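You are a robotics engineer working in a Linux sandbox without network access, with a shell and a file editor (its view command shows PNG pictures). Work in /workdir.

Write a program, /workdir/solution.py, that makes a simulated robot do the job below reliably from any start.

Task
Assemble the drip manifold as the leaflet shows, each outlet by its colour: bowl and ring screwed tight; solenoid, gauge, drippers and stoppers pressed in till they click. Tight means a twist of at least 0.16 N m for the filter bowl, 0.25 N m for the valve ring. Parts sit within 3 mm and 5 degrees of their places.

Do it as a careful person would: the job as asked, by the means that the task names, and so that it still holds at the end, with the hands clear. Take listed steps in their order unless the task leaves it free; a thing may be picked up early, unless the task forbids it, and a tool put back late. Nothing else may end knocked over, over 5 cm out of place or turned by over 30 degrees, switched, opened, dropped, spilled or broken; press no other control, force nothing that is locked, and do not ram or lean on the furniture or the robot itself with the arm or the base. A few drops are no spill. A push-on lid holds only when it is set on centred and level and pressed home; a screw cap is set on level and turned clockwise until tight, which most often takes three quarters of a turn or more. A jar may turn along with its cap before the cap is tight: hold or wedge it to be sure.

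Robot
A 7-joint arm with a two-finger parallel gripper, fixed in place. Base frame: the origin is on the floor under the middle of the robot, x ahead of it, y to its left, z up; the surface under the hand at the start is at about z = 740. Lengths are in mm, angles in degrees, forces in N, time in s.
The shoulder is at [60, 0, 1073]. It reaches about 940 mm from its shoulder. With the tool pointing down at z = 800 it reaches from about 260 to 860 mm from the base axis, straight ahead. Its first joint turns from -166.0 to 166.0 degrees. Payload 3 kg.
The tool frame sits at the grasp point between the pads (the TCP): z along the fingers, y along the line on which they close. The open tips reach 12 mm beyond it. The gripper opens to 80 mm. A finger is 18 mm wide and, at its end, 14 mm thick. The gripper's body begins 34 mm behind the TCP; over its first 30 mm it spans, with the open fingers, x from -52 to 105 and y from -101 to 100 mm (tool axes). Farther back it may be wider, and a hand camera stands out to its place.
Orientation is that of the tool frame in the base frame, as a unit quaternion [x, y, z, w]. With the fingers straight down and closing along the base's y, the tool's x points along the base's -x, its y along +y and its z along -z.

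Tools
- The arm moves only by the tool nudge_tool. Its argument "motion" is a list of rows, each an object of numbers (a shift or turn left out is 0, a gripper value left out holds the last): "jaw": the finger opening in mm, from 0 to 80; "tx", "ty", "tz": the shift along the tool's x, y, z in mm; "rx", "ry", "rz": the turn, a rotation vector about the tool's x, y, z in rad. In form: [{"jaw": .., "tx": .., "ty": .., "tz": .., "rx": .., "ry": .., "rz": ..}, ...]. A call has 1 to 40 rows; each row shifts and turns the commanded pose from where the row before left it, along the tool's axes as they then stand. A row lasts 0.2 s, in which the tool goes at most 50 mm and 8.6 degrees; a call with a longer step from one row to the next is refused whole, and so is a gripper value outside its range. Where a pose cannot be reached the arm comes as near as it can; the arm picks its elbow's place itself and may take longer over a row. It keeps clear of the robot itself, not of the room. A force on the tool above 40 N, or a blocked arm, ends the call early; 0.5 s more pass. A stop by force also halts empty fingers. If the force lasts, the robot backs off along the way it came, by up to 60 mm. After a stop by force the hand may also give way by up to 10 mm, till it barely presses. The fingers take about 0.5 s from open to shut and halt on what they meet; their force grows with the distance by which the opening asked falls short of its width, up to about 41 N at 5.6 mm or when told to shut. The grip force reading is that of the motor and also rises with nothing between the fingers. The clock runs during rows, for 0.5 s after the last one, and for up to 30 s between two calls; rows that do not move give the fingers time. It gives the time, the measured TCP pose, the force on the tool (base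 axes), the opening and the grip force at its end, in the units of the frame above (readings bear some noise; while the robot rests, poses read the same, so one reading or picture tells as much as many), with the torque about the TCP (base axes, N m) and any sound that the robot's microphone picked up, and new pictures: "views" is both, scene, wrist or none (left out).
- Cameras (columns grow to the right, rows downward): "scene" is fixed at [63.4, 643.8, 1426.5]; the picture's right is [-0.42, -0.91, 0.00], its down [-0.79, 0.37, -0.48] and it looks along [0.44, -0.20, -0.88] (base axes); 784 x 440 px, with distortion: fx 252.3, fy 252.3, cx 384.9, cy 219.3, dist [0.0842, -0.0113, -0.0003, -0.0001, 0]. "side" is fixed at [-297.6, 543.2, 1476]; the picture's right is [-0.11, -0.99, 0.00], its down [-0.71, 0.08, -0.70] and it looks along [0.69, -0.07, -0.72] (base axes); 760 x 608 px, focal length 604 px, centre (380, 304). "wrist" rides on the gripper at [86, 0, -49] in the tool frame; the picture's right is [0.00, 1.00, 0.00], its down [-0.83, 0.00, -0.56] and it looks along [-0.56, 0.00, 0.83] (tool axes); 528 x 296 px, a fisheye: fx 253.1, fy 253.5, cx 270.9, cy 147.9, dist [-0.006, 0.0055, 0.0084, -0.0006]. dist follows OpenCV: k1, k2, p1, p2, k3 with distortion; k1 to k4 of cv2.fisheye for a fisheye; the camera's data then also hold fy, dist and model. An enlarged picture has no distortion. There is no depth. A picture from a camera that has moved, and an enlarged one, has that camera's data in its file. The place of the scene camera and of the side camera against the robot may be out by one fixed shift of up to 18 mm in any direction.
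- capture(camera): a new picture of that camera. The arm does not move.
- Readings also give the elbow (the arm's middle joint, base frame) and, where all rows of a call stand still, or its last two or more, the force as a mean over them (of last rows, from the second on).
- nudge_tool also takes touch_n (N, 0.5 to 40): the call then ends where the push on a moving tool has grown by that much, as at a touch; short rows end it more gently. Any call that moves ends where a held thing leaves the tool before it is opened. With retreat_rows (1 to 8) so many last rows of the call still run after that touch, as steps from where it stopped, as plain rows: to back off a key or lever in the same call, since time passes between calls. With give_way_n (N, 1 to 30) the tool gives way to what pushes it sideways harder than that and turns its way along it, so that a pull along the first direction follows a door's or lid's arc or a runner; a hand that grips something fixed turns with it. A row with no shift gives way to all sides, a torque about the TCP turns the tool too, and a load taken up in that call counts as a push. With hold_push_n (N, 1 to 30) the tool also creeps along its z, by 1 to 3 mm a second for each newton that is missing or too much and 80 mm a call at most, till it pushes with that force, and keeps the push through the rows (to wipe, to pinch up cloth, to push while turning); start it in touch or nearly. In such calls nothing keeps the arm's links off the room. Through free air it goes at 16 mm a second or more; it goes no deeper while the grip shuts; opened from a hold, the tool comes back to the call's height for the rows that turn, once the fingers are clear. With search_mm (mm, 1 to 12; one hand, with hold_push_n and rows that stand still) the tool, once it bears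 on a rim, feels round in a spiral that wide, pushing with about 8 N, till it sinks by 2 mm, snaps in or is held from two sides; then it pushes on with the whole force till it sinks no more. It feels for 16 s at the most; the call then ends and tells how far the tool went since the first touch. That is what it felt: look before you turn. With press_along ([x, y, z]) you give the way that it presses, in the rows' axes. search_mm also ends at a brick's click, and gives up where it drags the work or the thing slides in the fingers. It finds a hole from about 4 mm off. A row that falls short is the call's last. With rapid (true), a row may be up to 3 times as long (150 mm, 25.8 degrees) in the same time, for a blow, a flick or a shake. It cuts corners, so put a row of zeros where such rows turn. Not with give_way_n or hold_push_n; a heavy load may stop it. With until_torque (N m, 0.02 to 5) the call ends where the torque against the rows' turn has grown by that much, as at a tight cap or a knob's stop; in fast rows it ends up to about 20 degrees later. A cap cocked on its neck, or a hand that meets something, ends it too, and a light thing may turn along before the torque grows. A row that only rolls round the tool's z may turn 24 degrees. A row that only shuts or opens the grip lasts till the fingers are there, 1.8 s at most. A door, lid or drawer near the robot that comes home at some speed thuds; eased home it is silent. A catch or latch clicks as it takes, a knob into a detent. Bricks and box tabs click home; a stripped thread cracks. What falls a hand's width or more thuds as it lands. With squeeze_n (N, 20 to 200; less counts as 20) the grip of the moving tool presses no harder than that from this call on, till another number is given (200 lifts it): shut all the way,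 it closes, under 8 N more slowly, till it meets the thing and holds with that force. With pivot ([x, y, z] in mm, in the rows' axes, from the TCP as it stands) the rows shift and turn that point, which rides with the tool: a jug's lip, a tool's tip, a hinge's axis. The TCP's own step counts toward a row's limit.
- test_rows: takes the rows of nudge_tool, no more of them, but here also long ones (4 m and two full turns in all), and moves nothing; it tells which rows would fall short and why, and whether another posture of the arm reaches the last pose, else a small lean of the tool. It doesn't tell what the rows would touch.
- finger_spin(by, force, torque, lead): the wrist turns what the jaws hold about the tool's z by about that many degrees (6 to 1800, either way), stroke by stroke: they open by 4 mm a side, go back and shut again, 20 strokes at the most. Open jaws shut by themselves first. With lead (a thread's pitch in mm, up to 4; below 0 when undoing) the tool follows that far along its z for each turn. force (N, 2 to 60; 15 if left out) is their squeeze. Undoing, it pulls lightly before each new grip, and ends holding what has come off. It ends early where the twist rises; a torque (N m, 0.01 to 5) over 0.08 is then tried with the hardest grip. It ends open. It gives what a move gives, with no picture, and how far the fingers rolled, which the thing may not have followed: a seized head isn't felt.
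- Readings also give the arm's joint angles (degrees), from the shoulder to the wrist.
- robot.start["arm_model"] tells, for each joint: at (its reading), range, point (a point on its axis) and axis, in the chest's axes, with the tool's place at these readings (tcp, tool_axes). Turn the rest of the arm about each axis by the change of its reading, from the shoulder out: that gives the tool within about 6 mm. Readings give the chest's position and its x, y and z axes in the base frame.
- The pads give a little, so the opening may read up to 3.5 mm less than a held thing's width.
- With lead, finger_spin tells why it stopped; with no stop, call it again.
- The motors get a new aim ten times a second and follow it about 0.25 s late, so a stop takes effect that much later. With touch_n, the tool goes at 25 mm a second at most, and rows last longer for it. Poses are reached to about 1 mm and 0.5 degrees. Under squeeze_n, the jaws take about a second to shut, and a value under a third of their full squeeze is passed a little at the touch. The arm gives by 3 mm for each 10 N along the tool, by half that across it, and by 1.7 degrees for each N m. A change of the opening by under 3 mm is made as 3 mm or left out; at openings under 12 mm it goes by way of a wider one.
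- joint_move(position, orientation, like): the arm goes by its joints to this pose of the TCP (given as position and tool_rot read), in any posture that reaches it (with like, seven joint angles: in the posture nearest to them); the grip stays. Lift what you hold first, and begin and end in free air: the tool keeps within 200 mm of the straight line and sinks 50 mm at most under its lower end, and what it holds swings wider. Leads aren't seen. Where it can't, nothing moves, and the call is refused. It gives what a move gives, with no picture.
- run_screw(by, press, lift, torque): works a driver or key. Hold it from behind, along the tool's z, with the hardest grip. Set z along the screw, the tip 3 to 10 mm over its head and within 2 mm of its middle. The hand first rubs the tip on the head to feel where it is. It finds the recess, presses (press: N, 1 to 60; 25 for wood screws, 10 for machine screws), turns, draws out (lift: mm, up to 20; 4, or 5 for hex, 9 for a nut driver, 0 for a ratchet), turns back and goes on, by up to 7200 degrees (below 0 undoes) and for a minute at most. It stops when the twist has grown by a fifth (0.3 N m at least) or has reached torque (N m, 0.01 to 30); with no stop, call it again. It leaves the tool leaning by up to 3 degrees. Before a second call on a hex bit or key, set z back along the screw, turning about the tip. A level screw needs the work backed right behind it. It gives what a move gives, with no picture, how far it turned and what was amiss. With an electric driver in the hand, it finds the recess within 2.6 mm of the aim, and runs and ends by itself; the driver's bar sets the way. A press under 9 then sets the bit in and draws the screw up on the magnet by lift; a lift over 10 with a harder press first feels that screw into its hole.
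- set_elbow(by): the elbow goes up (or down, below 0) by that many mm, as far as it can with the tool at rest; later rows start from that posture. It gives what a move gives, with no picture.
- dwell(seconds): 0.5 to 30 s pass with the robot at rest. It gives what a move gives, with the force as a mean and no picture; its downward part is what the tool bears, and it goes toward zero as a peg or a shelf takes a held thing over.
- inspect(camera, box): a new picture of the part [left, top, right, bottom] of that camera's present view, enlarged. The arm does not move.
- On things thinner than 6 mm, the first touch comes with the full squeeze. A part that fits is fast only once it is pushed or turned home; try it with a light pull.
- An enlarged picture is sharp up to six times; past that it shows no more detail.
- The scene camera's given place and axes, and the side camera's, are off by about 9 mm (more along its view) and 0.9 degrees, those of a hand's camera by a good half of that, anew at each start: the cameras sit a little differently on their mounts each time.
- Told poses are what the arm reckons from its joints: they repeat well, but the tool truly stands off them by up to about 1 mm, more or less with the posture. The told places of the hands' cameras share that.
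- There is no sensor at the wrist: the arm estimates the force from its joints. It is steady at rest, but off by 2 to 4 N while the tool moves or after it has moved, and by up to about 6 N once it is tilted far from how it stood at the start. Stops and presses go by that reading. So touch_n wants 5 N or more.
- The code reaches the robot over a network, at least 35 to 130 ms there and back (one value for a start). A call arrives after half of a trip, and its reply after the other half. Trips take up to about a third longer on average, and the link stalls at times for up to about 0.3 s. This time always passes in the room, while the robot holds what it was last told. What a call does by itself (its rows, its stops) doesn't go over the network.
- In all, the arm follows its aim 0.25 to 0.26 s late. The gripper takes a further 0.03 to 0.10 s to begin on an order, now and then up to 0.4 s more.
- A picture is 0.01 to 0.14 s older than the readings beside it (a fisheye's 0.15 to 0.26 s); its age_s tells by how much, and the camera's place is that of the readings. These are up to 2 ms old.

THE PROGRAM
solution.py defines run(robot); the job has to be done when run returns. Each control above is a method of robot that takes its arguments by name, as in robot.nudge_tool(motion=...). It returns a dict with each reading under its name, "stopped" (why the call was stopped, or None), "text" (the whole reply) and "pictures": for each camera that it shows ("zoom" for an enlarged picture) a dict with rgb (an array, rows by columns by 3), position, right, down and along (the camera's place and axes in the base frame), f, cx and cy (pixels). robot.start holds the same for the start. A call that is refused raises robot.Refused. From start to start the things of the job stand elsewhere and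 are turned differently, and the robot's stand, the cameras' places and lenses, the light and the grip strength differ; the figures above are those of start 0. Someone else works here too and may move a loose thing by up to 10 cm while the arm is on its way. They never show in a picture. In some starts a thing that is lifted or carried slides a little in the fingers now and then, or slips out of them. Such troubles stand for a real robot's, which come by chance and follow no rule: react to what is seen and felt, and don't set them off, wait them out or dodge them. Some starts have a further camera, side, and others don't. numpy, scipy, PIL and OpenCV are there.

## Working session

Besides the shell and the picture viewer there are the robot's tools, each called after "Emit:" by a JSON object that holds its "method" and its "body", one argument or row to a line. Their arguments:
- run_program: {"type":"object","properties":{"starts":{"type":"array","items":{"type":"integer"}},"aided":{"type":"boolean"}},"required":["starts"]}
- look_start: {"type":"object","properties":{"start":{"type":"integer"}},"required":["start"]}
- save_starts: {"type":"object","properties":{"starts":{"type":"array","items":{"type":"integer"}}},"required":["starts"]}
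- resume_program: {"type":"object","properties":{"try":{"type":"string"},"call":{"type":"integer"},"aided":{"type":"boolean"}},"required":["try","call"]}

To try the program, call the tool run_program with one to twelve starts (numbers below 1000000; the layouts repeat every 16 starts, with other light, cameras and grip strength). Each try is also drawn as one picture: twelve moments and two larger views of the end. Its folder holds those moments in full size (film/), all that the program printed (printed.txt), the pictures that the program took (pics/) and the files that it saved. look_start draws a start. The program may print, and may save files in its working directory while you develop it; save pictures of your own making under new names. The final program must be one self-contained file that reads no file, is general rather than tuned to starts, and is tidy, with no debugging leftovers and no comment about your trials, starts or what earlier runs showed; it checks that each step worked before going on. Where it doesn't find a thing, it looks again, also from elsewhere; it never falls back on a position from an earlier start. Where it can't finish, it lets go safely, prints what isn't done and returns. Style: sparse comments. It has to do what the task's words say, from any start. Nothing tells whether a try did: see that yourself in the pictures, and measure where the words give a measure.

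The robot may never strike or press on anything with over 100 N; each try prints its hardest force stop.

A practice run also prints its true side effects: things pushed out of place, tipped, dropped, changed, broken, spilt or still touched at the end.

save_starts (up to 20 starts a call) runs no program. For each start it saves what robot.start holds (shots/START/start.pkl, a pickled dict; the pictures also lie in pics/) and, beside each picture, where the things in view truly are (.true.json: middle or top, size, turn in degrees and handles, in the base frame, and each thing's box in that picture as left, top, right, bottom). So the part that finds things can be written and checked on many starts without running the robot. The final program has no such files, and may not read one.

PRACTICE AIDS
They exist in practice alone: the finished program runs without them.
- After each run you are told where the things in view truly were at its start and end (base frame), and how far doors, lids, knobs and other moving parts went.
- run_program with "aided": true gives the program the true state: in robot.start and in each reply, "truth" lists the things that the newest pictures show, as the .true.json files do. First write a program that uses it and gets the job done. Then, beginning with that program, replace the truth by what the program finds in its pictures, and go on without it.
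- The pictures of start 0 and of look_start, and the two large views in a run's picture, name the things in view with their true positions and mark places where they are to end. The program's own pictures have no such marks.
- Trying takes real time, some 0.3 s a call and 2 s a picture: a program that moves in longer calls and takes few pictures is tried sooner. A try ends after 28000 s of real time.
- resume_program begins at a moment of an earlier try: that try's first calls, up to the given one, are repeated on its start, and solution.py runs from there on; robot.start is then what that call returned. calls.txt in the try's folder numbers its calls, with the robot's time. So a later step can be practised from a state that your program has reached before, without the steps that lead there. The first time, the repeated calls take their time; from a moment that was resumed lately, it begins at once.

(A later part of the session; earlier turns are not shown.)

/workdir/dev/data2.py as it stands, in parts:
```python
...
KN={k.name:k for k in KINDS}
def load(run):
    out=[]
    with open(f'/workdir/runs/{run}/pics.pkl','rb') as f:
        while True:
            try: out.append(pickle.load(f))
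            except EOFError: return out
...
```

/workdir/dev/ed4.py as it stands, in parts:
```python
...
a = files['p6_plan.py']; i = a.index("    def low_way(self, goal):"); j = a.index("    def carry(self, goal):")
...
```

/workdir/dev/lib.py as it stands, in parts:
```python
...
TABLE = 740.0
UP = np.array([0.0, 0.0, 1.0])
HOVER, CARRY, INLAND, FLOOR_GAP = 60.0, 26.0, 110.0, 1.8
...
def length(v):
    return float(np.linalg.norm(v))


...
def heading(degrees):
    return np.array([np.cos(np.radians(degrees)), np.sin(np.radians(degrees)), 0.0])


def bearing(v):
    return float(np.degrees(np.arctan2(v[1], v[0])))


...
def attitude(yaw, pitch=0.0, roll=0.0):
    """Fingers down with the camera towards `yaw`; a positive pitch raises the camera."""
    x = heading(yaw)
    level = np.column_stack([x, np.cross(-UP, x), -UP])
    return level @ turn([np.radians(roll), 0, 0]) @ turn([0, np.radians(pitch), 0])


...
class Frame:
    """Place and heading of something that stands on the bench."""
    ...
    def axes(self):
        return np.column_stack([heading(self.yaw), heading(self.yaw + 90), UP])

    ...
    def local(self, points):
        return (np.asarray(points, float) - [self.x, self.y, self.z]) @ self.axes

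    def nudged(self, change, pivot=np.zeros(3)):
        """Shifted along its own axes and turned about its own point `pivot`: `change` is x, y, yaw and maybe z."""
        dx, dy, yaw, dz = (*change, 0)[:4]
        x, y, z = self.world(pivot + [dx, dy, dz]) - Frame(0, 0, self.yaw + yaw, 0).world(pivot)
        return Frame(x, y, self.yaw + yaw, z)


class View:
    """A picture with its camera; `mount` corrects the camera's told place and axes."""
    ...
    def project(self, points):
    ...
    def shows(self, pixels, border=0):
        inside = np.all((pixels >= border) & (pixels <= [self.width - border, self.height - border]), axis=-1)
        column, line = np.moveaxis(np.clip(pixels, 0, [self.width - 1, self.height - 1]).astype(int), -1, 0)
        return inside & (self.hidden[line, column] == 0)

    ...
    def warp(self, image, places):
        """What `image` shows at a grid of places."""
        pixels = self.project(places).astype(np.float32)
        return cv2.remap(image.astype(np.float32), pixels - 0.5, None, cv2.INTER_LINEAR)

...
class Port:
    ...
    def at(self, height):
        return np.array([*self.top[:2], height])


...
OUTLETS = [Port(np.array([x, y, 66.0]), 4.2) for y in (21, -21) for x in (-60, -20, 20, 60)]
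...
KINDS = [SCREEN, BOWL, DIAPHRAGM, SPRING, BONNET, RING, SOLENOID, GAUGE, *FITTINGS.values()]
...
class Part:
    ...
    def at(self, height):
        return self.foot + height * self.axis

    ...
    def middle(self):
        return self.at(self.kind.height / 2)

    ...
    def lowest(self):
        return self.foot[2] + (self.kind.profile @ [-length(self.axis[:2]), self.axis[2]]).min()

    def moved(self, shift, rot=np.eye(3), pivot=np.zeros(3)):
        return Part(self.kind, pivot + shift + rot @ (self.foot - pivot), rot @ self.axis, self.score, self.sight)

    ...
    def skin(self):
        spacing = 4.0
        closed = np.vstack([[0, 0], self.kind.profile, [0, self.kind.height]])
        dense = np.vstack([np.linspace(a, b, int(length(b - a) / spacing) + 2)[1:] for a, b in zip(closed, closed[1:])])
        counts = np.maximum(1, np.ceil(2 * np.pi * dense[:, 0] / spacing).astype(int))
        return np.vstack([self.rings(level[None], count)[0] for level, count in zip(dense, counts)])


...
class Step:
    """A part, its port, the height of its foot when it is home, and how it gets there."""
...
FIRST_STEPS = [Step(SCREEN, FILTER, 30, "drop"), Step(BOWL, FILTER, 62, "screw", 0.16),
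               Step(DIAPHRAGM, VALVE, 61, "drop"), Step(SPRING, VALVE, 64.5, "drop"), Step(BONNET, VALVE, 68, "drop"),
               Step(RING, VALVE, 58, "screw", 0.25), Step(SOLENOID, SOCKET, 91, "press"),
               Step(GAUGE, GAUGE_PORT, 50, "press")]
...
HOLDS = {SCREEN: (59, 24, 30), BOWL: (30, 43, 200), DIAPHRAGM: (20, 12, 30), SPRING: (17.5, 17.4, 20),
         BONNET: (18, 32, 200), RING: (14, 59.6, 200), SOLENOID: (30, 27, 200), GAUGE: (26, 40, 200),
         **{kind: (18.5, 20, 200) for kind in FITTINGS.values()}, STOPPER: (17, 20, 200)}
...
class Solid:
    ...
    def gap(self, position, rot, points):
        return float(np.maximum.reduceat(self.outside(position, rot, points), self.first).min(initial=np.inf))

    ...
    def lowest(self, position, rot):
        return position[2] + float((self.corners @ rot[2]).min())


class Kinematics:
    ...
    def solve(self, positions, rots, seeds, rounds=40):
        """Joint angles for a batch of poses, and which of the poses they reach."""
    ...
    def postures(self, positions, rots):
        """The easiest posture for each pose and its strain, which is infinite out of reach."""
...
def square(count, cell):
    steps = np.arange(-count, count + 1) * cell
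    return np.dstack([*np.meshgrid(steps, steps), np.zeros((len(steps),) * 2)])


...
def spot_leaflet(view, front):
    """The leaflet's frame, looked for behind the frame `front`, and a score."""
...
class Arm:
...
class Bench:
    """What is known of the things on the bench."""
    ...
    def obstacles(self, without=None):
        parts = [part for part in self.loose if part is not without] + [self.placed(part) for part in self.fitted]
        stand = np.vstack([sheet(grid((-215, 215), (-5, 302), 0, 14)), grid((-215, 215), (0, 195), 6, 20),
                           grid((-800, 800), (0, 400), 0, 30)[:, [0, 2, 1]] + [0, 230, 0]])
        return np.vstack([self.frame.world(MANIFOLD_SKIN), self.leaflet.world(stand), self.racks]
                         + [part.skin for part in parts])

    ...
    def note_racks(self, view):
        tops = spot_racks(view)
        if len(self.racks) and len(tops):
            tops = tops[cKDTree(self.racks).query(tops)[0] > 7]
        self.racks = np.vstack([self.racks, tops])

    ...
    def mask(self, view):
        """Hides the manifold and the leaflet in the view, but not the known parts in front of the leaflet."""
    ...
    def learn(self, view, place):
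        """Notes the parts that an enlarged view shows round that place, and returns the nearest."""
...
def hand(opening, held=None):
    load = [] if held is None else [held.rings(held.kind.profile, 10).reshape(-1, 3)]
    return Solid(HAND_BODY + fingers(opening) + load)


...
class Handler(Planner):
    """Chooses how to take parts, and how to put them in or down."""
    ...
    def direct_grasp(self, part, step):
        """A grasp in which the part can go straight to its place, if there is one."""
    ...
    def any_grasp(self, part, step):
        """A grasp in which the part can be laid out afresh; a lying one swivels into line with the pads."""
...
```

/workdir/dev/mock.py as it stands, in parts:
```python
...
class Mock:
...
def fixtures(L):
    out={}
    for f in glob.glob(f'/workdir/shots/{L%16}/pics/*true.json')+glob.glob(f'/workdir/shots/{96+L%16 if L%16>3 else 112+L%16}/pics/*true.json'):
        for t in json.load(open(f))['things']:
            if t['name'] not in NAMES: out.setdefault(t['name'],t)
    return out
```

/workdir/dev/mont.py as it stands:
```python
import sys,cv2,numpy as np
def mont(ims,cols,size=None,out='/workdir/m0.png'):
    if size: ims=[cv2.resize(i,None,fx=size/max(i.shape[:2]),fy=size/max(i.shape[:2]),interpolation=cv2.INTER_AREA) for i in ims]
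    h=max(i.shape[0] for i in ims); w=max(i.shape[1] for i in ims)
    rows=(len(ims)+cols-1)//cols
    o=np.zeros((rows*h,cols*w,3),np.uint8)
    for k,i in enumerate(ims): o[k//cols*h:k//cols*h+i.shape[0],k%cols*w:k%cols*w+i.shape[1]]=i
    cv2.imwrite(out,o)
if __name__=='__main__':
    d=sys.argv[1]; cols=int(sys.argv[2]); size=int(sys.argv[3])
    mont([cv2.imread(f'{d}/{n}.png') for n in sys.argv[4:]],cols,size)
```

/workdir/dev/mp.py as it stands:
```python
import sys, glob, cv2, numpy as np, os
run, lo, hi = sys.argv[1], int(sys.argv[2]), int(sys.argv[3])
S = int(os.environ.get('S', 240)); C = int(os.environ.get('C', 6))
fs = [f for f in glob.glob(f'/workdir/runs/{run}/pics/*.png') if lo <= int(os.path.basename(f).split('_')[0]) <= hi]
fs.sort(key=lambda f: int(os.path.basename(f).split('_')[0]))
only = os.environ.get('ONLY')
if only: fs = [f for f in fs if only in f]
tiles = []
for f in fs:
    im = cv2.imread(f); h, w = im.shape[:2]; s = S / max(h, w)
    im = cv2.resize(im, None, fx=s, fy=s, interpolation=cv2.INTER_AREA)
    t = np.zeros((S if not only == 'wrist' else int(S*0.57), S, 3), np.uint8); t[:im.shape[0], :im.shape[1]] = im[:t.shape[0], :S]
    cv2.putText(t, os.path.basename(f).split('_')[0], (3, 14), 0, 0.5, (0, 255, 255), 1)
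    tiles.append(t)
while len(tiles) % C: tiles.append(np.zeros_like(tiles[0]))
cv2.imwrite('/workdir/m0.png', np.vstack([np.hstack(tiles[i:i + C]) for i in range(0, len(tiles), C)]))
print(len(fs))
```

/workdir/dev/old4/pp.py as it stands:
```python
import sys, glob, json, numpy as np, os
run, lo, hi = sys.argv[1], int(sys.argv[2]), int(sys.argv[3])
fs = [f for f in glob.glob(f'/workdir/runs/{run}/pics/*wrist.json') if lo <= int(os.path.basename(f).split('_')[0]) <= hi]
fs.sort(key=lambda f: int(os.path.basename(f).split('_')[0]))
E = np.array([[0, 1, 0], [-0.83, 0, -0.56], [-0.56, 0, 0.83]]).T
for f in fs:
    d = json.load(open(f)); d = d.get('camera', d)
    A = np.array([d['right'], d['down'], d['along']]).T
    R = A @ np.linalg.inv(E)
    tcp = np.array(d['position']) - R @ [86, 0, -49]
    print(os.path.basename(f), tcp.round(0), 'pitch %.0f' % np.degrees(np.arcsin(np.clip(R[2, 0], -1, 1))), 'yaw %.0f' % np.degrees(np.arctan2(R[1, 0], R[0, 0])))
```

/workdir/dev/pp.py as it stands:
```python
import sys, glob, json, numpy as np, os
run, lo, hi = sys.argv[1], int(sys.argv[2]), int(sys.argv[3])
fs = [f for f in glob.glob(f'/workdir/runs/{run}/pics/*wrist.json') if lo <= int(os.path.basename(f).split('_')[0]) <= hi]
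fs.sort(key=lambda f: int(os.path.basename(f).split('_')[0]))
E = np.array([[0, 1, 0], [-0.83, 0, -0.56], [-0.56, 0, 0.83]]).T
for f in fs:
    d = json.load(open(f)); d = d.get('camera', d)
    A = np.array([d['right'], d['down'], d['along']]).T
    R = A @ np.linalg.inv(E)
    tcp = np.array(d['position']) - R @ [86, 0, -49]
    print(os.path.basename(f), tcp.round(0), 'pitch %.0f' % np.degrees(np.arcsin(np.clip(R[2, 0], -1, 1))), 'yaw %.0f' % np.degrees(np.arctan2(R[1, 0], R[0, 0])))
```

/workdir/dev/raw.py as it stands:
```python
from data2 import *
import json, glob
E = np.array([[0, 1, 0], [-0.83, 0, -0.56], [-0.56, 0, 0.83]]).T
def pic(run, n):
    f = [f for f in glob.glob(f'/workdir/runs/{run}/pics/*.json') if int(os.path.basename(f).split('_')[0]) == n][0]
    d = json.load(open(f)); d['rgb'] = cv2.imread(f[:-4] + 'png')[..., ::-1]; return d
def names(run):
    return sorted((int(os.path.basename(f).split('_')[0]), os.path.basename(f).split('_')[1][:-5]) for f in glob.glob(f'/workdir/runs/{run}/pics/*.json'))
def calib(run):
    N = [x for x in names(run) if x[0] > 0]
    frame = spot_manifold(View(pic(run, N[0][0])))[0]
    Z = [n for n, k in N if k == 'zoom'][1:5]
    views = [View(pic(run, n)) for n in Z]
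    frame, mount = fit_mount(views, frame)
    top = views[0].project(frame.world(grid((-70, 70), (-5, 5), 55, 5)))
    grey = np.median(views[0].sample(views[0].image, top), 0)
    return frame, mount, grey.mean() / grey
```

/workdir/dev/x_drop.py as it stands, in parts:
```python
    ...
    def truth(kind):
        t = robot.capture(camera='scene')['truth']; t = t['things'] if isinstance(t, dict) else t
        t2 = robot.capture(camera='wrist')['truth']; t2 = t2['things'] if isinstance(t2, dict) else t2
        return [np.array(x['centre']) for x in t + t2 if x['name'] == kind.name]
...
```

View /workdir/m0.png

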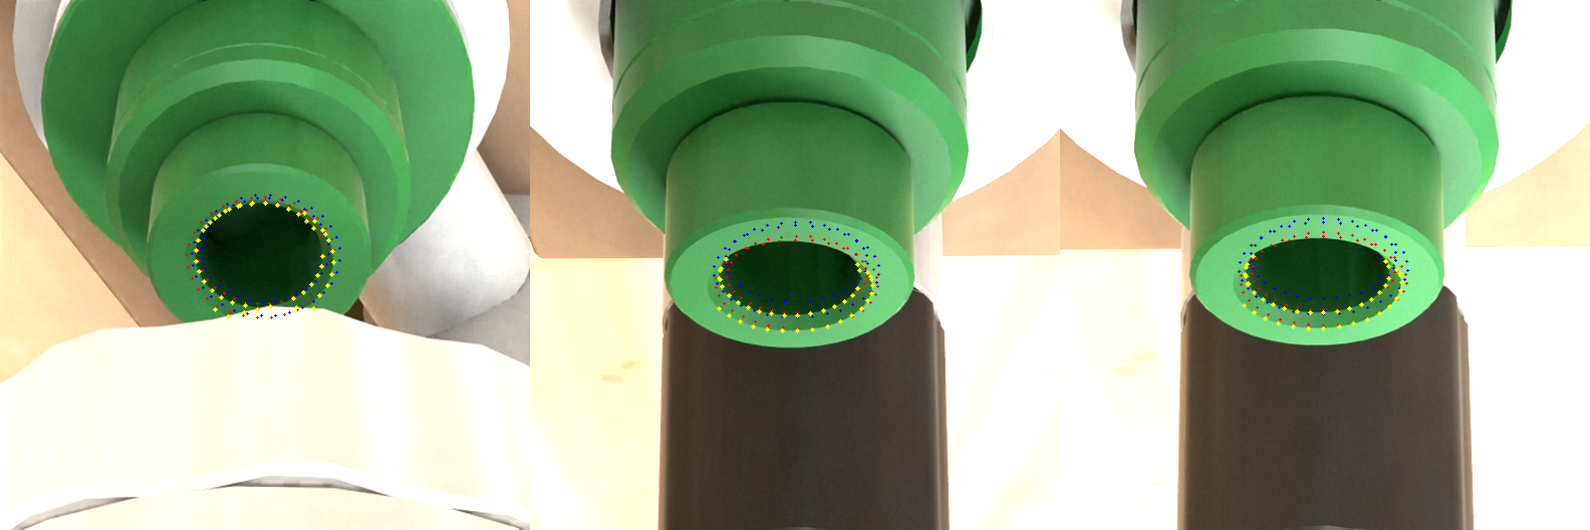

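```bash
cd /workdir/dev; python pp.py 031_start224 200 2000 | head -12; C=8 S=200 python mp.py 031_start224 215 262;  cp ../m0.png ../mm0.png; python pp.py 031_start226 770 2000 | head -14; C=8 S=200 python mp.py 031_start226 790 880; python - <<'E'
import cv2,numpy as np
cv2.imwrite('/workdir/m0.png',np.vstack([cv2.imread(f'/workdir/{n}.png') for n in ('mm0','m0')]))
E
rm ../mm0.png
```

```text
229_wrist.json [257. 789. 823.] pitch -12 yaw -105
245_wrist.json [259. 790. 824.] pitch -12 yaw -75
255_wrist.json [235. 772. 973.] pitch -0 yaw -105
259_wrist.json [256. 848. 955.] pitch 30 yaw 75
265_wrist.json [236. 771. 972.] pitch -0 yaw -105
269_wrist.json [245. 854. 955.] pitch 30 yaw 45
276_wrist.json [236. 771. 973.] pitch -0 yaw -105
280_wrist.json [256. 847. 955.] pitch 30 yaw 75
287_wrist.json [236. 771. 972.] pitch -0 yaw -105
291_wrist.json [245. 853. 954.] pitch 29 yaw 45
298_wrist.json [236. 771. 972.] pitch -0 yaw -105
302_wrist.json [271. 847. 954.] pitch 30 yaw 105
11
793_wrist.json [767. 130. 820.] pitch -0 yaw -30
841_wrist.json [772. 307. 972.] pitch -0 yaw -165
846_wrist.json [847. 325. 954.] pitch 30 yaw 14
854_wrist.json [771. 306. 972.] pitch -0 yaw -165
859_wrist.json [847. 339. 954.] pitch 30 yaw -15
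866_wrist.json [771. 306. 972.] pitch -0 yaw -165
871_wrist.json [854. 312. 954.] pitch 30 yaw 45
879_wrist.json [772. 307. 972.] pitch -0 yaw -165
884_wrist.json [847. 324. 954.] pitch 30 yaw 15
892_wrist.json [771. 306. 973.] pitch -0 yaw -165
897_wrist.json [846. 339. 954.] pitch 30 yaw -15
905_wrist.json [771. 307. 973.] pitch -0 yaw -165
910_wrist.json [854. 313. 954.] pitch 30 yaw 45
919_wrist.json [771. 307. 972.] pitch -0 yaw -165
28
```

View /workdir/m0.png

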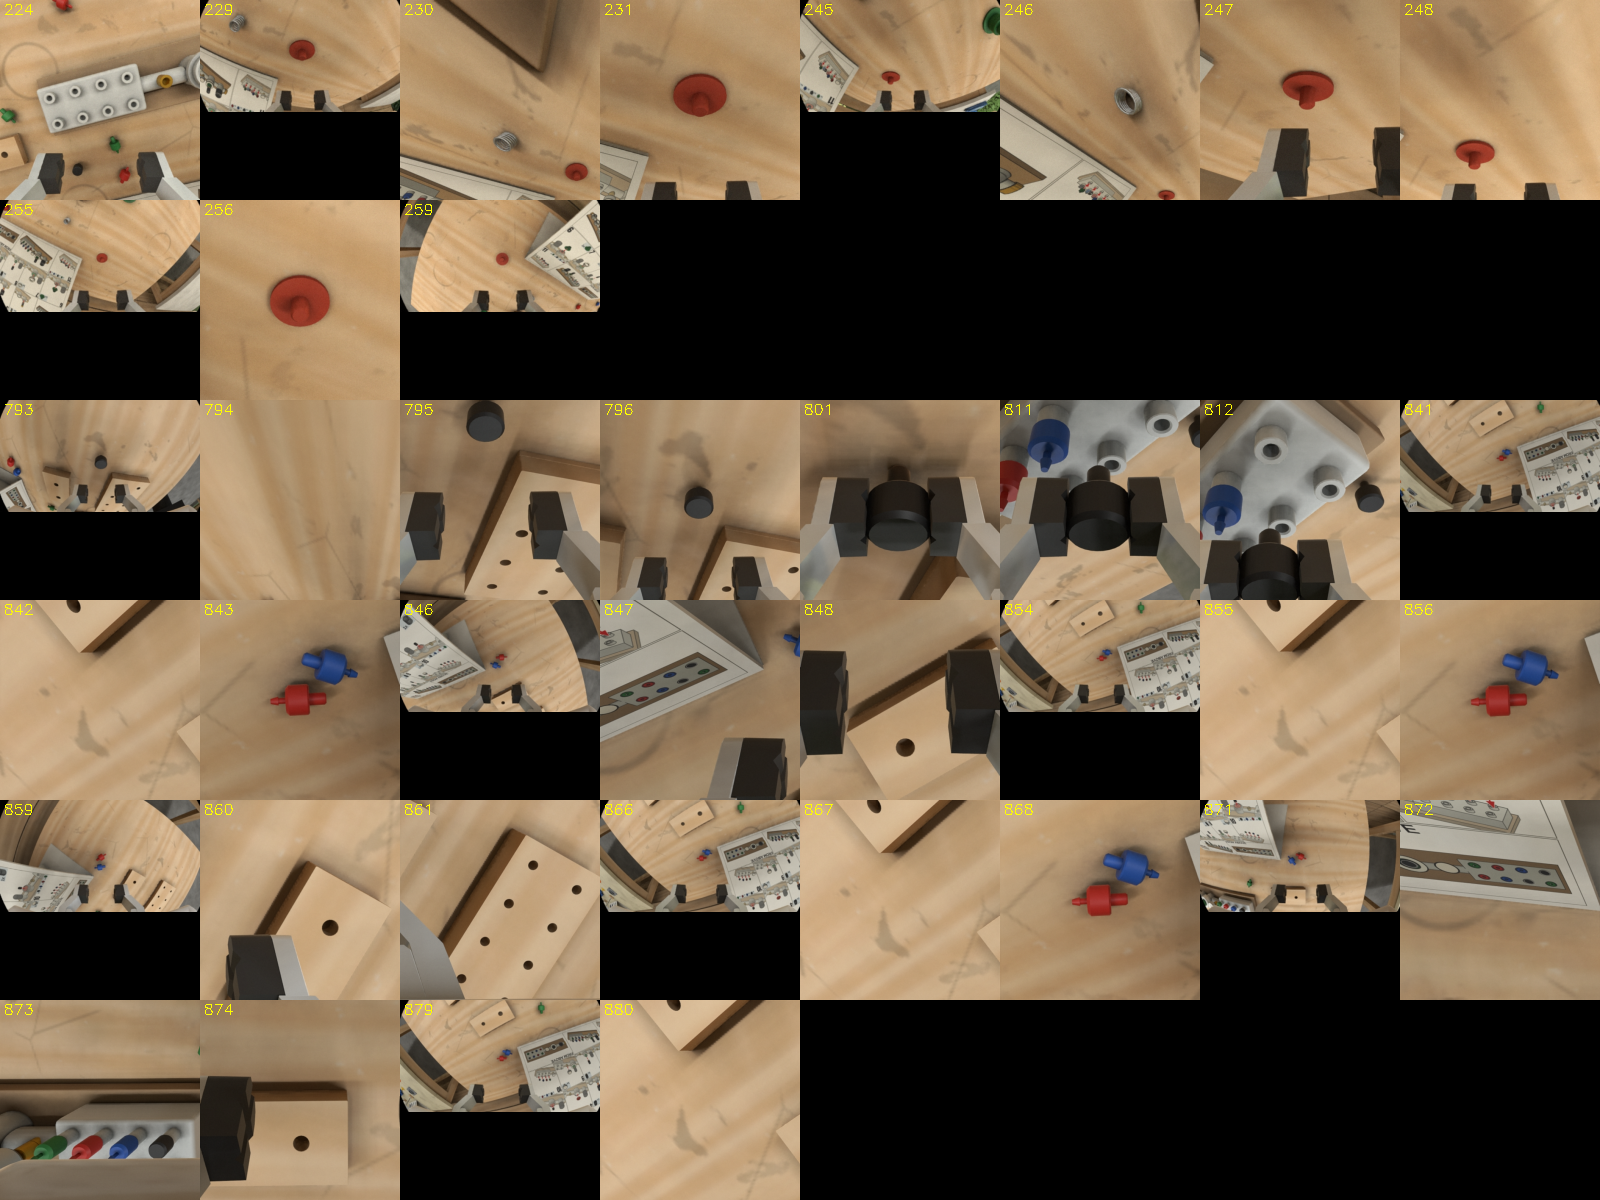

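```bash
cd /workdir/dev; cat data2.py; ls /workdir/shots | tr '\n' ' '; ls *.py | tr '\n' ' '
```

```text
from data import *
KN={k.name:k for k in KINDS}
def load(run):
    out=[]
    with open(f'/workdir/runs/{run}/pics.pkl','rb') as f:
        while True:
            try: out.append(pickle.load(f))
            except EOFError: return out
def PP(t): return t and Part(KN[t[0]],*t[1:])
def V(P,i):
    p=dict(P[i]); p['picture']=dict(p['picture'],rgb=cv2.imdecode(p['picture']['rgb'],1)); v=view_of(p); v.number=i; v.pose=Pose(p['position'],p['rot']); v.held=PP(p['held']); v.point=p['point']
    b=v.bench=Bench(); b.frame=p['frame'] and Frame(*p['frame']); b.leaflet=p['leaflet'] and Frame(*p['leaflet']); b.loose=[PP(t) for t in p['loose']]; b.fitted=[PP(t) for t in p['fitted']]; b.racks=p['racks'].astype(float)
    return v
def draw(v,parts=(),label=None,cols=((0,255,255),(255,0,255),(255,255,0))):
    im=bgr(v)
    for p,c in zip(parts,cols):
        for u in contour(v,p)[1]: cv2.circle(im,tuple(map(int,u*8-4)),6,c,-1,cv2.LINE_AA,3)
    cv2.putText(im,str(v.number if label is None else label),(5,22),0,.7,(255,255,255),2); return im
def handler(run,P,i):
    from mock import Mock
    v=V(P,i); r=Mock(int(run.split('start')[1])%16); r.p,r.R,r.q=P[i]['position'],P[i]['rot'],P[i]['joints']; a=Arm(r); a.read(r.rep()); v.bench.trodden=list(P[i]['trodden'].astype(float))
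    return Handler(a,v.bench),v
0 1 10 100 101 102 103 104 105 106 107 108 109 11 110 111 112 113 114 115 116 117 118 119 12 13 14 15 153 2 3 4 5 6 7 8 9 cal0.py cal1.py data.py data2.py dbg.py debug.py e1.py e2.py e3.py e3lib.py ed1.py ed2.py ed3.py ed4.py final.py lib.py meas.py mock.py mont.py mp.py p1_core.py p2a_model.py p2b_parts.py p3_arm.py p4a_manifold.py p4a_old.py p4b_parts.py p4c_bench.py p4d_track.py p5_arm.py p6_plan.py p6b_grasp.py p7_look.py p8_job.py ph1.py ph2.py pp.py raw.py s1.py s2.py s242.py sub.py t1.py t10.py t11.py t12.py t13.py t14.py t15.py t16.py t17.py t18.py t19.py t2.py t20.py t21.py t22.py t23.py t24.py t25.py t26.py t27.py t3.py t30.py t31.py t32.py t33.py t34.py t4.py t5.py t6.py t7.py t8.py t9.py v1.py v2.py v3.py v4.py x_drop.py xlib.py 
```

Emit:
{"method": "save_starts", "body": {
  "starts": [224,226,242]
}}

```text
shots/224: start.pkl, pics/000_scene.true.json, pics/000_wrist.true.json, pics/000_side.true.json
shots/226: start.pkl, pics/000_scene.true.json, pics/000_wrist.true.json, pics/000_side.true.json
shots/242: start.pkl, pics/000_scene.true.json, pics/000_wrist.true.json, pics/000_side.true.json
```

```bash
cd /workdir/dev; cat mock.py; cat data.py | head -30; export OMP_NUM_THREADS=1 OPENBLAS_NUM_THREADS=1; cat > s224.py <<'E'
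from raw import *
from mock import Mock
def scene(run, zooms):
    s=int(run.split('start')[1])
    frame,mount,gain=calib(run)
    r=Mock(s); a=Arm(r); b=Bench(); b.frame=frame; a.mount=mount; a.gain=gain
    N=[n for n,k in names(run) if n>0 and k=='wrist']
    b.leaflet,sc=spot_leaflet(View(pic(run,N[1]),mount),frame.nudged([-130,210,0]))
    for n in N[2:10]:
        b.note_racks(b.mask(View(pic(run,n),mount,gain)))
    for n,place in zooms:
        b.learn(b.mask(View(pic(run,n),mount,gain)),np.array(place,float))
    return Handler(a,b)
if __name__=='__main__':
  for run,z in (('031_start224',[(256,(263,872,749))]),('031_start226',[(843,(860,340,750))])):
    h=scene(run,z); b=h.bench; k=h.kinematics
    print(run,'shoulder',k.shoulder,b.leaflet)
    for p in b.loose:
        print(p.kind.name,p.middle.round(),round(p.tilt),round(bearing(p.axis)),'r',length((p.middle-k.shoulder)[:2]),'leaflet',b.leaflet.local(p.middle).round())
    p=[p for p in b.loose if 'blue' not in p.kind.name][0]
    out=bearing(p.middle-k.shoulder); obs=b.obstacles(p); hold=HOLDS[p.kind]; solid=hand(hold[1]+13)
    print('out',out)
    for pitch in (-53,-40,-28,-20,-10,0,10,20,28,37,47,53):
        line=''
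        for d in range(-180,180,15):
            rot=attitude(out+d,pitch); pos=p.at(hold[0])-3.2*rot[:,2]; lift=max(0,p.lowest+FLOOR_GAP-solid.lowest(pos,rot)); pos[2]+=lift
            st=k.postures(pos[None],rot[None]); ok2=k.solve(pos[None]+HOVER*UP,rot[None],st[0],12)[1][0]
            g=solid.gap(pos,rot,obs)
            line+=' %s%s%s'%('R' if np.isfinite(st[1][0]) and ok2 else 'r' if np.isfinite(st[1][0]) else '.', 'c' if g>2 else '.', 'z' if pos[2]-p.at(hold[0])[2]<11 else '.')
        print('%4d'%pitch,line)
E
python s224.py
```

```text
from data import *
class Mock:
    class Refused(Exception): pass
    def __init__(s,n):
        s.start=pickle.load(open(f'/workdir/shots/{n}/start.pkl','rb')); s.k=Kinematics(s.start); s.q=np.radians(s.start['joint angles']); s.p=s.k.tcp; s.R=s.k.tool; s.w=80; s.t=0
    def rep(s): return {'position':s.p,'tool_rot':Rotation.from_matrix(s.R).as_quat(),'joint angles':np.degrees(s.q),'contact_force':[0,0,0],'gripper_width':s.w,'stopped':None,'text':''}
    def nudge_tool(s,motion,**o):
        for r in motion:
            s.w=r.get('jaw',s.w); p=s.p+s.R@[r.get(k,0) for k in('tx','ty','tz')]; R=s.R@turn([r.get(k,0) for k in('rx','ry','rz')])
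            q,ok=s.k.solve(p[None],R[None],s.q[None],9); s.q=q[0]; s.p,s.R=p,R; s.t+=.2
            if not ok[0]: print('   row short')
        s.t+=.5; return s.rep()
    def joint_move(s,position,orientation,like):
        s.p=np.array(position); s.R=Rotation.from_quat(orientation).as_matrix(); s.q=np.radians(like); s.t+=3; return s.rep()
def fixtures(L):
    out={}
    for f in glob.glob(f'/workdir/shots/{L%16}/pics/*true.json')+glob.glob(f'/workdir/shots/{96+L%16 if L%16>3 else 112+L%16}/pics/*true.json'):
        for t in json.load(open(f))['things']:
            if t['name'] not in NAMES: out.setdefault(t['name'],t)
    return out
from lib import *
import pickle,json,glob,time,os
from mont import mont
np.set_printoptions(precision=2, suppress=True, linewidth=200)
NAMES = {'filter screen': SCREEN, 'filter bowl': BOWL, 'valve diaphragm': DIAPHRAGM, 'diaphragm spring': SPRING, 'valve bonnet': BONNET,
         'valve ring': RING, 'valve solenoid': SOLENOID, 'pressure gauge': GAUGE, 'red dripper': FITTINGS['red'], 'blue dripper': FITTINGS['blue'],
         'green dripper': FITTINGS['green'], 'black outlet stopper': STOPPER}
def view_of(p,mount=None,gain=None):
    v=View(p['picture'],p['mount'] if mount is None else mount,p['gain'] if gain is None else gain); v.hide(fingers(p['opening']),Pose(p['position'],p['rot'])); return v
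def from_png(path):
    j=json.load(open(path[:-4]+'.json')); j['rgb']=cv2.imread(path)[:,:,::-1].copy(); return j
def truth(layout):
    out=[]
    for f in glob.glob(f'/workdir/shots/{layout%16}/pics/*true.json')+glob.glob(f'/workdir/shots/{96+layout%16 if layout%16>3 else 112+layout%16}/pics/*true.json'):
        for t in json.load(open(f))['things']:
            if t['name'] in NAMES and not any(length(p.middle[:2]-t['centre'][:2])<12 for p in out): out.append(Part.resting(NAMES[t['name']],t['centre'],t['tilt'],t['yaw']+180))
    return out
def bgr(v): return np.ascontiguousarray(np.clip(v.image,0,255)[:,:,::-1].astype(np.uint8))Traceback (most recent call last):
  File "/workdir/dev/s224.py", line 16, in <module>
    h=scene(run,z); b=h.bench; k=h.kinematics
  File "/workdir/dev/s224.py", line 12, in scene
    b.learn(b.mask(View(pic(run,n),mount,gain)),np.array(place,float))
    ~~~~~~~^^^^^^^^^^^^^^^^^^^^^^^^^^^^^^^^^^^^^^^^^^^^^^^^^^^^^^^^^^^
  File "/workdir/dev/lib.py", line 1281, in learn
    say('    learn', self.frame.local(place)[:2].round(), [(p.kind.name, round(p.tilt), round(float(p.score), 2)) for p in found[:3]], view.number)  # DBG
                                                                                                                                       ^^^^^^^^^^^
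AttributeError: 'View' object has no attribute 'number'
```

```bash
cd /workdir/dev; export OMP_NUM_THREADS=1 OPENBLAS_NUM_THREADS=1; echo "View.number = 0" >> raw.py; python s224.py
```

```text
031_start224 shoulder [  59.9    -0.11 1073.1 ] Frame(x=np.float64(475.6922333478072), y=np.float64(701.904258298549), yaw=np.float64(314.1461399730907), z=np.float64(739.8595612343419))
diaphragm [264. 873. 749.] 1 78 r 896.7575518954288 leaflet [-271.  -33.    9.]
out 76.87226488830851
 -53  Rc. Rc. R.. ... ... ... ... ... ... ... ... ... ... .c. .c. .c. .c. .c. .c. .c. .c. .c. Rc. Rc.
 -40  .cz ..z ..z ..z ..z ..z ..z ..z ..z ..z ..z ..z ..z .cz .cz .cz .cz .cz .cz .cz .cz .cz .cz .cz
 -28  .cz ..z ..z ..z ..z ..z ..z ..z .cz .cz ..z ..z ..z ..z .cz .cz .cz .cz .cz .cz .cz .cz .cz .cz
 -20  .cz ..z ..z ..z ..z ..z ..z ..z .cz .cz .cz ..z ..z ..z .cz .cz .cz .cz .cz .cz .cz .cz .cz .cz
 -10  .cz ..z ..z ..z .cz .cz ..z ..z ..z .cz .cz .cz ..z ..z ..z .cz .cz .cz .cz .cz .cz .cz .cz .cz
   0  ..z ..z ..z .cz .cz .cz .cz ..z ..z .cz .cz .cz ..z ..z ..z .cz .cz .cz .cz .cz .cz .cz .cz .cz
  10  ..z ..z ..z .cz .cz .cz .cz .cz .cz .cz .cz .cz .cz ..z ..z ..z .cz .cz .cz .cz .cz .cz .cz .cz
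  20  ..z ..z .cz .cz .cz .cz .cz .cz .cz .cz .cz .cz .cz ..z ..z ..z ..z ..z .cz .cz .cz .cz .cz ..z
  28  ..z ..z .cz .cz .cz .cz .cz .cz .cz .cz .cz .cz .cz ..z ..z ..z ..z ..z ..z .cz .cz .cz ..z ..z
  37  ..z .cz .cz .cz .cz .cz .cz .cz .cz .cz .cz .cz .cz ..z ..z ..z ..z ..z ..z ..z ..z ..z ..z ..z
  47  ..z .cz .cz .cz .cz .cz .cz .cz .cz .cz .cz .cz .cz ..z ..z ..z ..z ..z ..z ..z ..z ..z ..z ..z
  53  ..z .cz .cz .cz .cz .cz .cz .cz .cz .cz .cz .cz .cz ..z ..z ..z ..z ..z ..z ..z ..z ..z ..z ..z
031_start226 shoulder [  59.8     0.09 1073.1 ] Frame(x=np.float64(686.3420746944839), y=np.float64(535.926621532589), yaw=np.float64(308.5191129871633), z=np.float64(739.678808068632))
red dripper [873. 333. 750.] 90 -72 r 878.8288996296883 leaflet [275.  20.  10.]
blue dripper [844. 346. 750.] 90 84 r 856.9459618774664 leaflet [247.   5.  10.]
out 22.262558472606507
 -53  R.. R.. R.. Rc. .c. .c. .c. .c. .c. .c. .c. ... ... ... ... ... ... ... ... ... ... R.. R.. R..
 -40  R.. R.. R.. ... ... ... .c. .c. .c. .c. .c. .c. ... ... ... ... ... ... ... ... ... ... R.. R..
 -28  ..z ..z ..z ..z ..z ..z ..z ..z .cz .cz .cz .cz ..z ..z ..z ..z ..z ..z ..z ..z ..z ..z ..z ..z
 -20  ..z ..z ..z ..z ..z ..z ..z .cz .cz .cz .cz ..z ..z ..z ..z ..z ..z ..z ..z ..z ..z ..z ..z ..z
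 -10  ..z ..z ..z ..z ..z ..z ..z .cz .cz .cz ..z ..z ..z ..z ..z ..z ..z ..z ..z ..z ..z ..z ..z ..z
   0  ..z ..z ..z ..z ..z ..z ..z .cz .cz ..z ..z ..z ..z ..z ..z ..z ..z ..z ..z .cz .cz ..z ..z ..z
  10  ..z ..z ..z ..z ..z ..z ..z ..z ..z ..z ..z ..z ..z ..z ..z ..z ..z ..z ..z .cz .cz .cz ..z ..z
  20  ..z ..z ..z ..z ..z ..z ..z ..z ..z ..z ..z ..z ..z ..z ..z ..z ..z ..z ..z .cz .cz .cz .cz ..z
  28  ..z ..z ..z ..z ..z ..z ..z ..z ..z ..z ..z ..z ..z ..z ..z ..z ..z ..z ..z ..z .cz .cz .cz .cz
  37  ..z ..z ..z ..z ..z ..z ..z ..z ..z ..z ..z R.z R.z R.z ..z ..z ..z ..z ..z ..z .cz .cz .cz .cz
  47  ..z ..z ..z ..z ..z ..z ..z ..z ..z ..z R.z R.z R.z R.z R.z ..z ..z ..z ..z .cz .cz .cz .cz ..z
  53  ..z ..z ..z ..z ..z ..z ..z ..z ..z ..z R.z R.z R.z R.z R.z ..z ..z ..z ..z .cz .cz .cz .cz ..z
```

```bash
cd /workdir/dev; python pp.py 031_start226 20 800 | awk '{printf "%s; ", $0} END {print ""}' | sed 's/_wrist.json//g'; python - <<'E'
from raw import *
run='031_start226'
frame,mount,gain=calib(run)
T=[]
for n,k in names(run):
    if k=='wrist' and 20<n<845:
        v=View(pic(run,n),mount,gain); c=np.array([840,310,750.]); p=v.project(c)
        if v.shows(p,15) and (c-v.eye)@v.axes[:,2]>0:
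            pl=c+square(100,1.0); im=v.warp(v.image,pl)[::-1,:,::-1].clip(0,255).astype(np.uint8).copy()
            cv2.putText(im,str(n),(3,14),0,.5,(0,255,255),1); T.append(im)
while len(T)%7: T.append(T[0]*0)
cv2.imwrite('/workdir/m0.png',np.vstack([np.hstack(T[i:i+7]) for i in range(0,len(T),7)]))
E
```

```text
026 [142. 639. 994.] pitch 30 yaw -155; 037 [326. 456. 994.] pitch 30 yaw -155; 046 [510. 271. 994.] pitch 30 yaw -155; 053 [689.  95. 994.] pitch 30 yaw -135; 061 [753. 210. 972.] pitch -0 yaw -155; 067 [620. 393. 986.] pitch 10 yaw -135; 072 [453. 564. 987.] pitch 10 yaw -115; 076 [252. 711. 972.] pitch -0 yaw -115; 080 [269. 696. 863.] pitch -0 yaw -105; 130 [258. 608. 834.] pitch -1 yaw -180; 214 [188. 436. 823.] pitch -0 yaw -120; 252 [350. 310. 821.] pitch -0 yaw -150; 293 [210. 551. 822.] pitch -0 yaw -135; 333 [309. 434. 818.] pitch -0 yaw -135; 446 [805. 181. 817.] pitch -0 yaw -40; 470 [389. 335. 818.] pitch -0 yaw -15; 486 [387. 338. 817.] pitch 45 yaw -15; 531 [795.  77. 830.] pitch -0 yaw -60; 587 [454. 261. 817.] pitch 39 yaw 39; 639 [459. 192. 817.] pitch 45 yaw 48; 690 [831. 291. 817.] pitch -28 yaw -99; 696 [772. 232. 939.] pitch -0 yaw -135; 701 [805. 297. 954.] pitch 30 yaw -15; 710 [699. 204. 814.] pitch -0 yaw -120; 730 [413. 314. 815.] pitch -0 yaw -169; 747 [416. 307. 816.] pitch 45 yaw 103; 793 [767. 130. 820.] pitch -0 yaw -30; 
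```

View /workdir/m0.png

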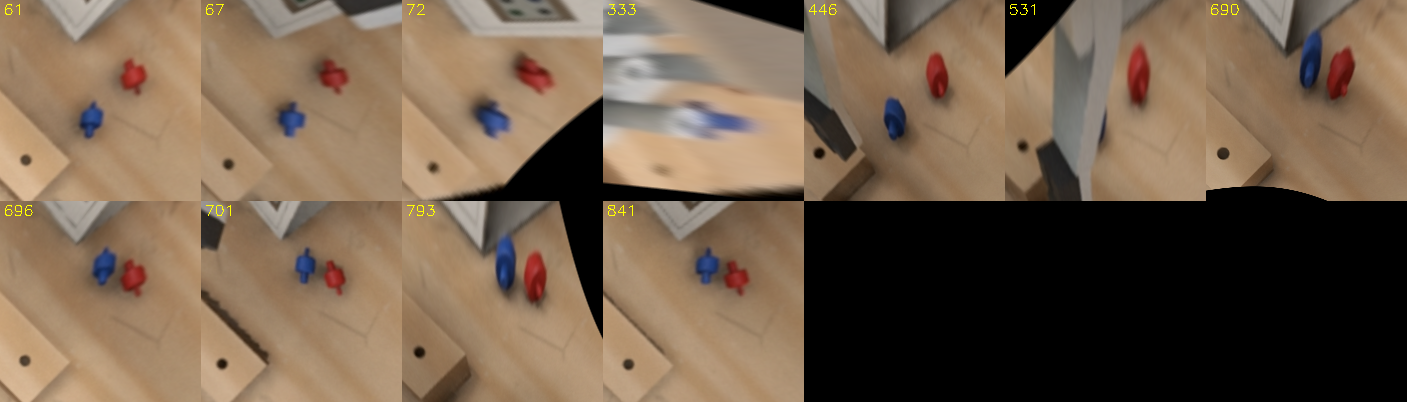

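```bash
cd /workdir/dev; grep -v "s nudge_tool$\|s capture$\|s inspect$\|s joint_move$" ../runs/031_start225/calls.txt | head; python pp.py 031_start225 75 2000 | awk '{printf "%s; ", $0} END {print ""}' | sed 's/_wrist.json//g'; python pp.py 031_start241 75 2000 | awk '{printf "%s; ", $0} END {print ""}' | sed 's/_wrist.json//g'
```

```text
078 [703. 192. 994.] pitch 30 yaw 160; 086 [620. 440. 987.] pitch 10 yaw -160; 090 [509. 572. 863.] pitch -0 yaw -120; 143 [614. 379. 834.] pitch -0 yaw -165; 220 [414. 276. 824.] pitch -0 yaw -165; 256 [443. 189. 821.] pitch 0 yaw 180; 298 [751. 448. 822.] pitch -12 yaw -180; 345 [409. 392. 818.] pitch -0 yaw -60; 461 [348. -81. 817.] pitch 40 yaw -45; 511 [ 329. -179.  830.] pitch -0 yaw -30; 561 [662.  85. 815.] pitch -0 yaw -14; 582 [442. 390. 816.] pitch -0 yaw 165; 597 [439. 397. 817.] pitch 44 yaw -15; 647 [ 548. -369.  818.] pitch 45 yaw 170; 694 [ 738. -174.  815.] pitch -0 yaw 176; 716 [ 712. -112.  815.] pitch 0 yaw 20; 734 [ 709. -112.  818.] pitch 45 yaw 20; 783 [449. -50. 821.] pitch -0 yaw -180; 822 [ 497. -430.  817.] pitch 45 yaw 131; 872 [ 376. -283.  815.] pitch -0 yaw -115; 893 [ 504. -379.  815.] pitch -0 yaw 19; 911 [ 502. -377.  817.] pitch 45 yaw 19; 960 [349. -19. 821.] pitch -12 yaw -75; 1007 [372. 144. 814.] pitch -0 yaw 29; 1027 [441. 390. 815.] pitch -0 yaw -15; 1044 [439. 389. 817.] pitch 45 yaw -15; 
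083 [704. 190. 994.] pitch 30 yaw 160; 088 [623. 438. 987.] pitch 10 yaw -160; 093 [510. 569. 863.] pitch -0 yaw -135; 155 [613. 375. 834.] pitch 0 yaw -150; 236 [413. 273. 823.] pitch -0 yaw -165; 274 [444. 187. 822.] pitch -0 yaw -180; 311 [752. 444. 822.] pitch -12 yaw -180; 357 [408. 391. 818.] pitch -0 yaw -75; 475 [346. -83. 818.] pitch 40 yaw -46; 527 [ 327. -181.  830.] pitch -0 yaw -30; 579 [664.  82. 814.] pitch -0 yaw -15; 602 [441. 383. 815.] pitch -0 yaw 165; 618 [436. 379. 817.] pitch 45 yaw -15; 665 [ 497. -434.  817.] pitch 45 yaw 131; 714 [ 739. -177.  814.] pitch -0 yaw 176; 736 [ 711. -118.  814.] pitch -0 yaw 20; 753 [ 707. -119.  817.] pitch 45 yaw 20; 807 [449. -53. 821.] pitch -0 yaw -180; 855 [ 548. -373.  817.] pitch 45 yaw 170; 907 [ 374. -286.  815.] pitch -0 yaw -116; 930 [ 507. -386.  816.] pitch -0 yaw 19; 949 [ 500. -384.  817.] pitch 45 yaw 18; 997 [347. -22. 821.] pitch -12 yaw -75; 1041 [371. 143. 814.] pitch -0 yaw 29; 1063 [441. 384. 815.] pitch -0 yaw -15; 1078 [442. 388. 817.] pitch 45 yaw -15; 
```

```bash
cd /workdir/dev; nproc; grep -l "fixtures(" *.py; for f in $(grep -l "fixtures(" t*.py | tail -1); do echo "## $f"; cat $f; done; cat sub.py; cat mk.sh
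```

```text
2
mock.py
files={f:open(f).read() for f in "p1_core.py p2a_model.py p2b_parts.py p3_arm.py p4a_manifold.py p4b_parts.py p4c_bench.py p4d_track.py p5_arm.py p6_plan.py p6b_grasp.py p7_look.py p8_job.py dbg.py".split()}
def sub(a,b):
    hit=[f for f,s in files.items() if a in s]
    assert len(hit)==1 and files[hit[0]].count(a)==1,(a,hit)
    files[hit[0]]=files[hit[0]].replace(a,b)
def save():
    for f,s in files.items(): open(f,'w').write(s)
cd /workdir/dev
P="p1_core.py p2a_model.py p2b_parts.py p3_arm.py p4a_manifold.py p4b_parts.py p4c_bench.py p4d_track.py p5_arm.py p6_plan.py p6b_grasp.py p7_look.py p8_job.py"
cat $P > lib.py; printf '\ndef say(*a): pass\n' >> lib.py
cat $P | grep -v '# DBG$' > final.py
cat $P dbg.py > debug.py
```

```bash
cd /workdir/dev; export OMP_NUM_THREADS=1 OPENBLAS_NUM_THREADS=1; mkdir -p old5; cp p*.py dbg.py final.py old5/; cat > mkscenes.py <<'E'
from s224 import *
out={}
for L in range(16):
    s={0:240,1:241,2:242,3:243}.get(L, 208+L); run=('031' if L<4 else '030')+f'_start{s}'
    frame,mount,gain=calib(run); b=Bench(); b.frame=frame
    N=[n for n,k in names(run) if n>0 and k=='wrist']
    for n in N[1:4]:
        b.leaflet,sc=spot_leaflet(View(pic(run,n),mount),frame.nudged([-130,210,0]))
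        if sc>0.6: break
    for n in N[2:10]: b.note_racks(b.mask(View(pic(run,n),mount,gain)))
    parts=truth(L)
    out[L]=(frame,b.leaflet,b.racks,[(p.kind.name,p.foot,p.axis) for p in parts])
    print(L,len(parts),len(b.racks),round(sc,2),flush=True)
pickle.dump({L:([f.x,f.y,f.yaw,f.z],[l.x,l.y,l.yaw,l.z],r,p) for L,(f,l,r,p) in out.items()},open('scenes.pkl','wb'))
E
time python mkscenes.py; python - <<'E'
from mock import *
print({k:(np.round(v.get('centre')),v.get('size'),v.get('yaw')) for k,v in fixtures(2).items()})
E
```

```text
0 16 582 0.85
1 16 0 0.93
2 16 549 0.92
3 16 582 0.94
4 16 0 0.92
5 16 512 0.9
6 16 582 0.92
7 16 582 0.91
8 16 512 0.86
9 16 582 0.92
10 16 582 0.89
11 16 549 0.89
12 16 582 0.93
13 16 582 0.88
14 16 582 0.89
15 16 506 0.89
{}
real	0m42.859s
user	0m42.355s
sys	0m0.440s
```

```bash
cd /workdir/dev; export OMP_NUM_THREADS=1 OPENBLAS_NUM_THREADS=1; cat > mc.py <<'E'
from data2 import *
from mock import Mock
import sys
S=pickle.load(open('scenes.pkl','rb'))
def build(L):
    f,l,r,parts=S[L]; a=Arm(Mock(L)); b=Bench(); b.frame=Frame(*f); b.leaflet=Frame(*l); b.racks=r
    b.loose=[Part(KN[n],ft,ax,0.9) for n,ft,ax in parts]; b.trodden=[p.middle for p in b.loose]
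    return Handler(a,b)
def step_of(kind):
    return next((s for s in FIRST_STEPS if s.kind is kind), None) or Step(kind,OUTLETS[0],55,'press')
def case(seed):
    rng=np.random.default_rng(seed); L=seed%16; h=build(L); b=h.bench
    parts=sorted(b.loose,key=lambda p:min(KINDS.index(p.kind),8)+rng.random())
    i=rng.integers(16); b.loose=parts[i:]; b.fitted=[s.home for s in FIRST_STEPS[:i]]
    p=parts[i]; tree=cKDTree(b.obstacles(p)[:,:2][b.obstacles(p)[:,2]<TABLE+60])
    for _ in range(50):
        q=p.moved(heading(rng.uniform(0,360))*rng.uniform(50,100))
        if tree.query(q.skin[:,:2])[0].min()>7: break
    b.loose[0]=q
    return h,q
def can(h,p):
    return h.any_grasp(p,step_of(p.kind)) or h.direct_grasp(p,step_of(p.kind))
if __name__=='__main__':
    for seed in range(int(sys.argv[1]),int(sys.argv[2])):
        h,q=case(seed); b=h.bench
        for p in b.loose:
            if length(p.middle-q.middle)<70 and not can(h,p):
                others=[length(o.middle-p.middle) for o in b.loose if o is not p]
                print(seed,'moved' if p is q else 'neigh',p.kind.name,round(p.tilt),'r %.0f'%length((p.middle-h.kinematics.shoulder)[:2]),'leaflet',b.leaflet.local(p.middle)[:2].round(),'man',b.frame.local(p.middle)[:2].round(),'near %.0f'%min(others+[999]),flush=True)
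E
(time python mc.py 0 500 > mc0.txt) 2> t0.txt & (python mc.py 500 1000 > mc1.txt); wait; cat t0.txt; cat mc0.txt mc1.txt
```

```text
Still running in the background as job /tmp/bash_jobs.1000/74576e0f5dbb (pid 10726).
```

```bash
cd /workdir/dev; cat mc0.txt mc1.txt
```

```text
18 moved blue dripper 90 r 916 leaflet [338.  40.] man [336. 216.] near 66
113 moved bonnet 0 r 908 leaflet [-363.   29.] man [-549.  239.] near 409
132 moved filter screen 0 r 943 leaflet [-514.   25.] man [-585.  261.] near 280
287 moved diaphragm 0 r 924 leaflet [-273.    0.] man [-461.  231.] near 128
353 moved bonnet 0 r 911 leaflet [-287.   89.] man [-470.  295.] near 417
360 moved filter screen 0 r 938 leaflet [-436.  -55.] man [-566.  138.] near 249
594 moved red dripper 90 r 937 leaflet [347.  59.] man [347. 234.] near 117
636 moved blue dripper 90 r 814 leaflet [234.  45.] man [ 50. 208.] near 264
705 moved bonnet 0 r 890 leaflet [-284.   65.] man [-468.  272.] near 406
706 moved red dripper 90 r 953 leaflet [330.  81.] man [333. 258.] near 129
756 moved filter screen 0 r 911 leaflet [-560.  -48.] man [-636.  190.] near 301
776 moved black stopper 0 r 899 leaflet [ 545. -127.] man [417. 100.] near 529
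```

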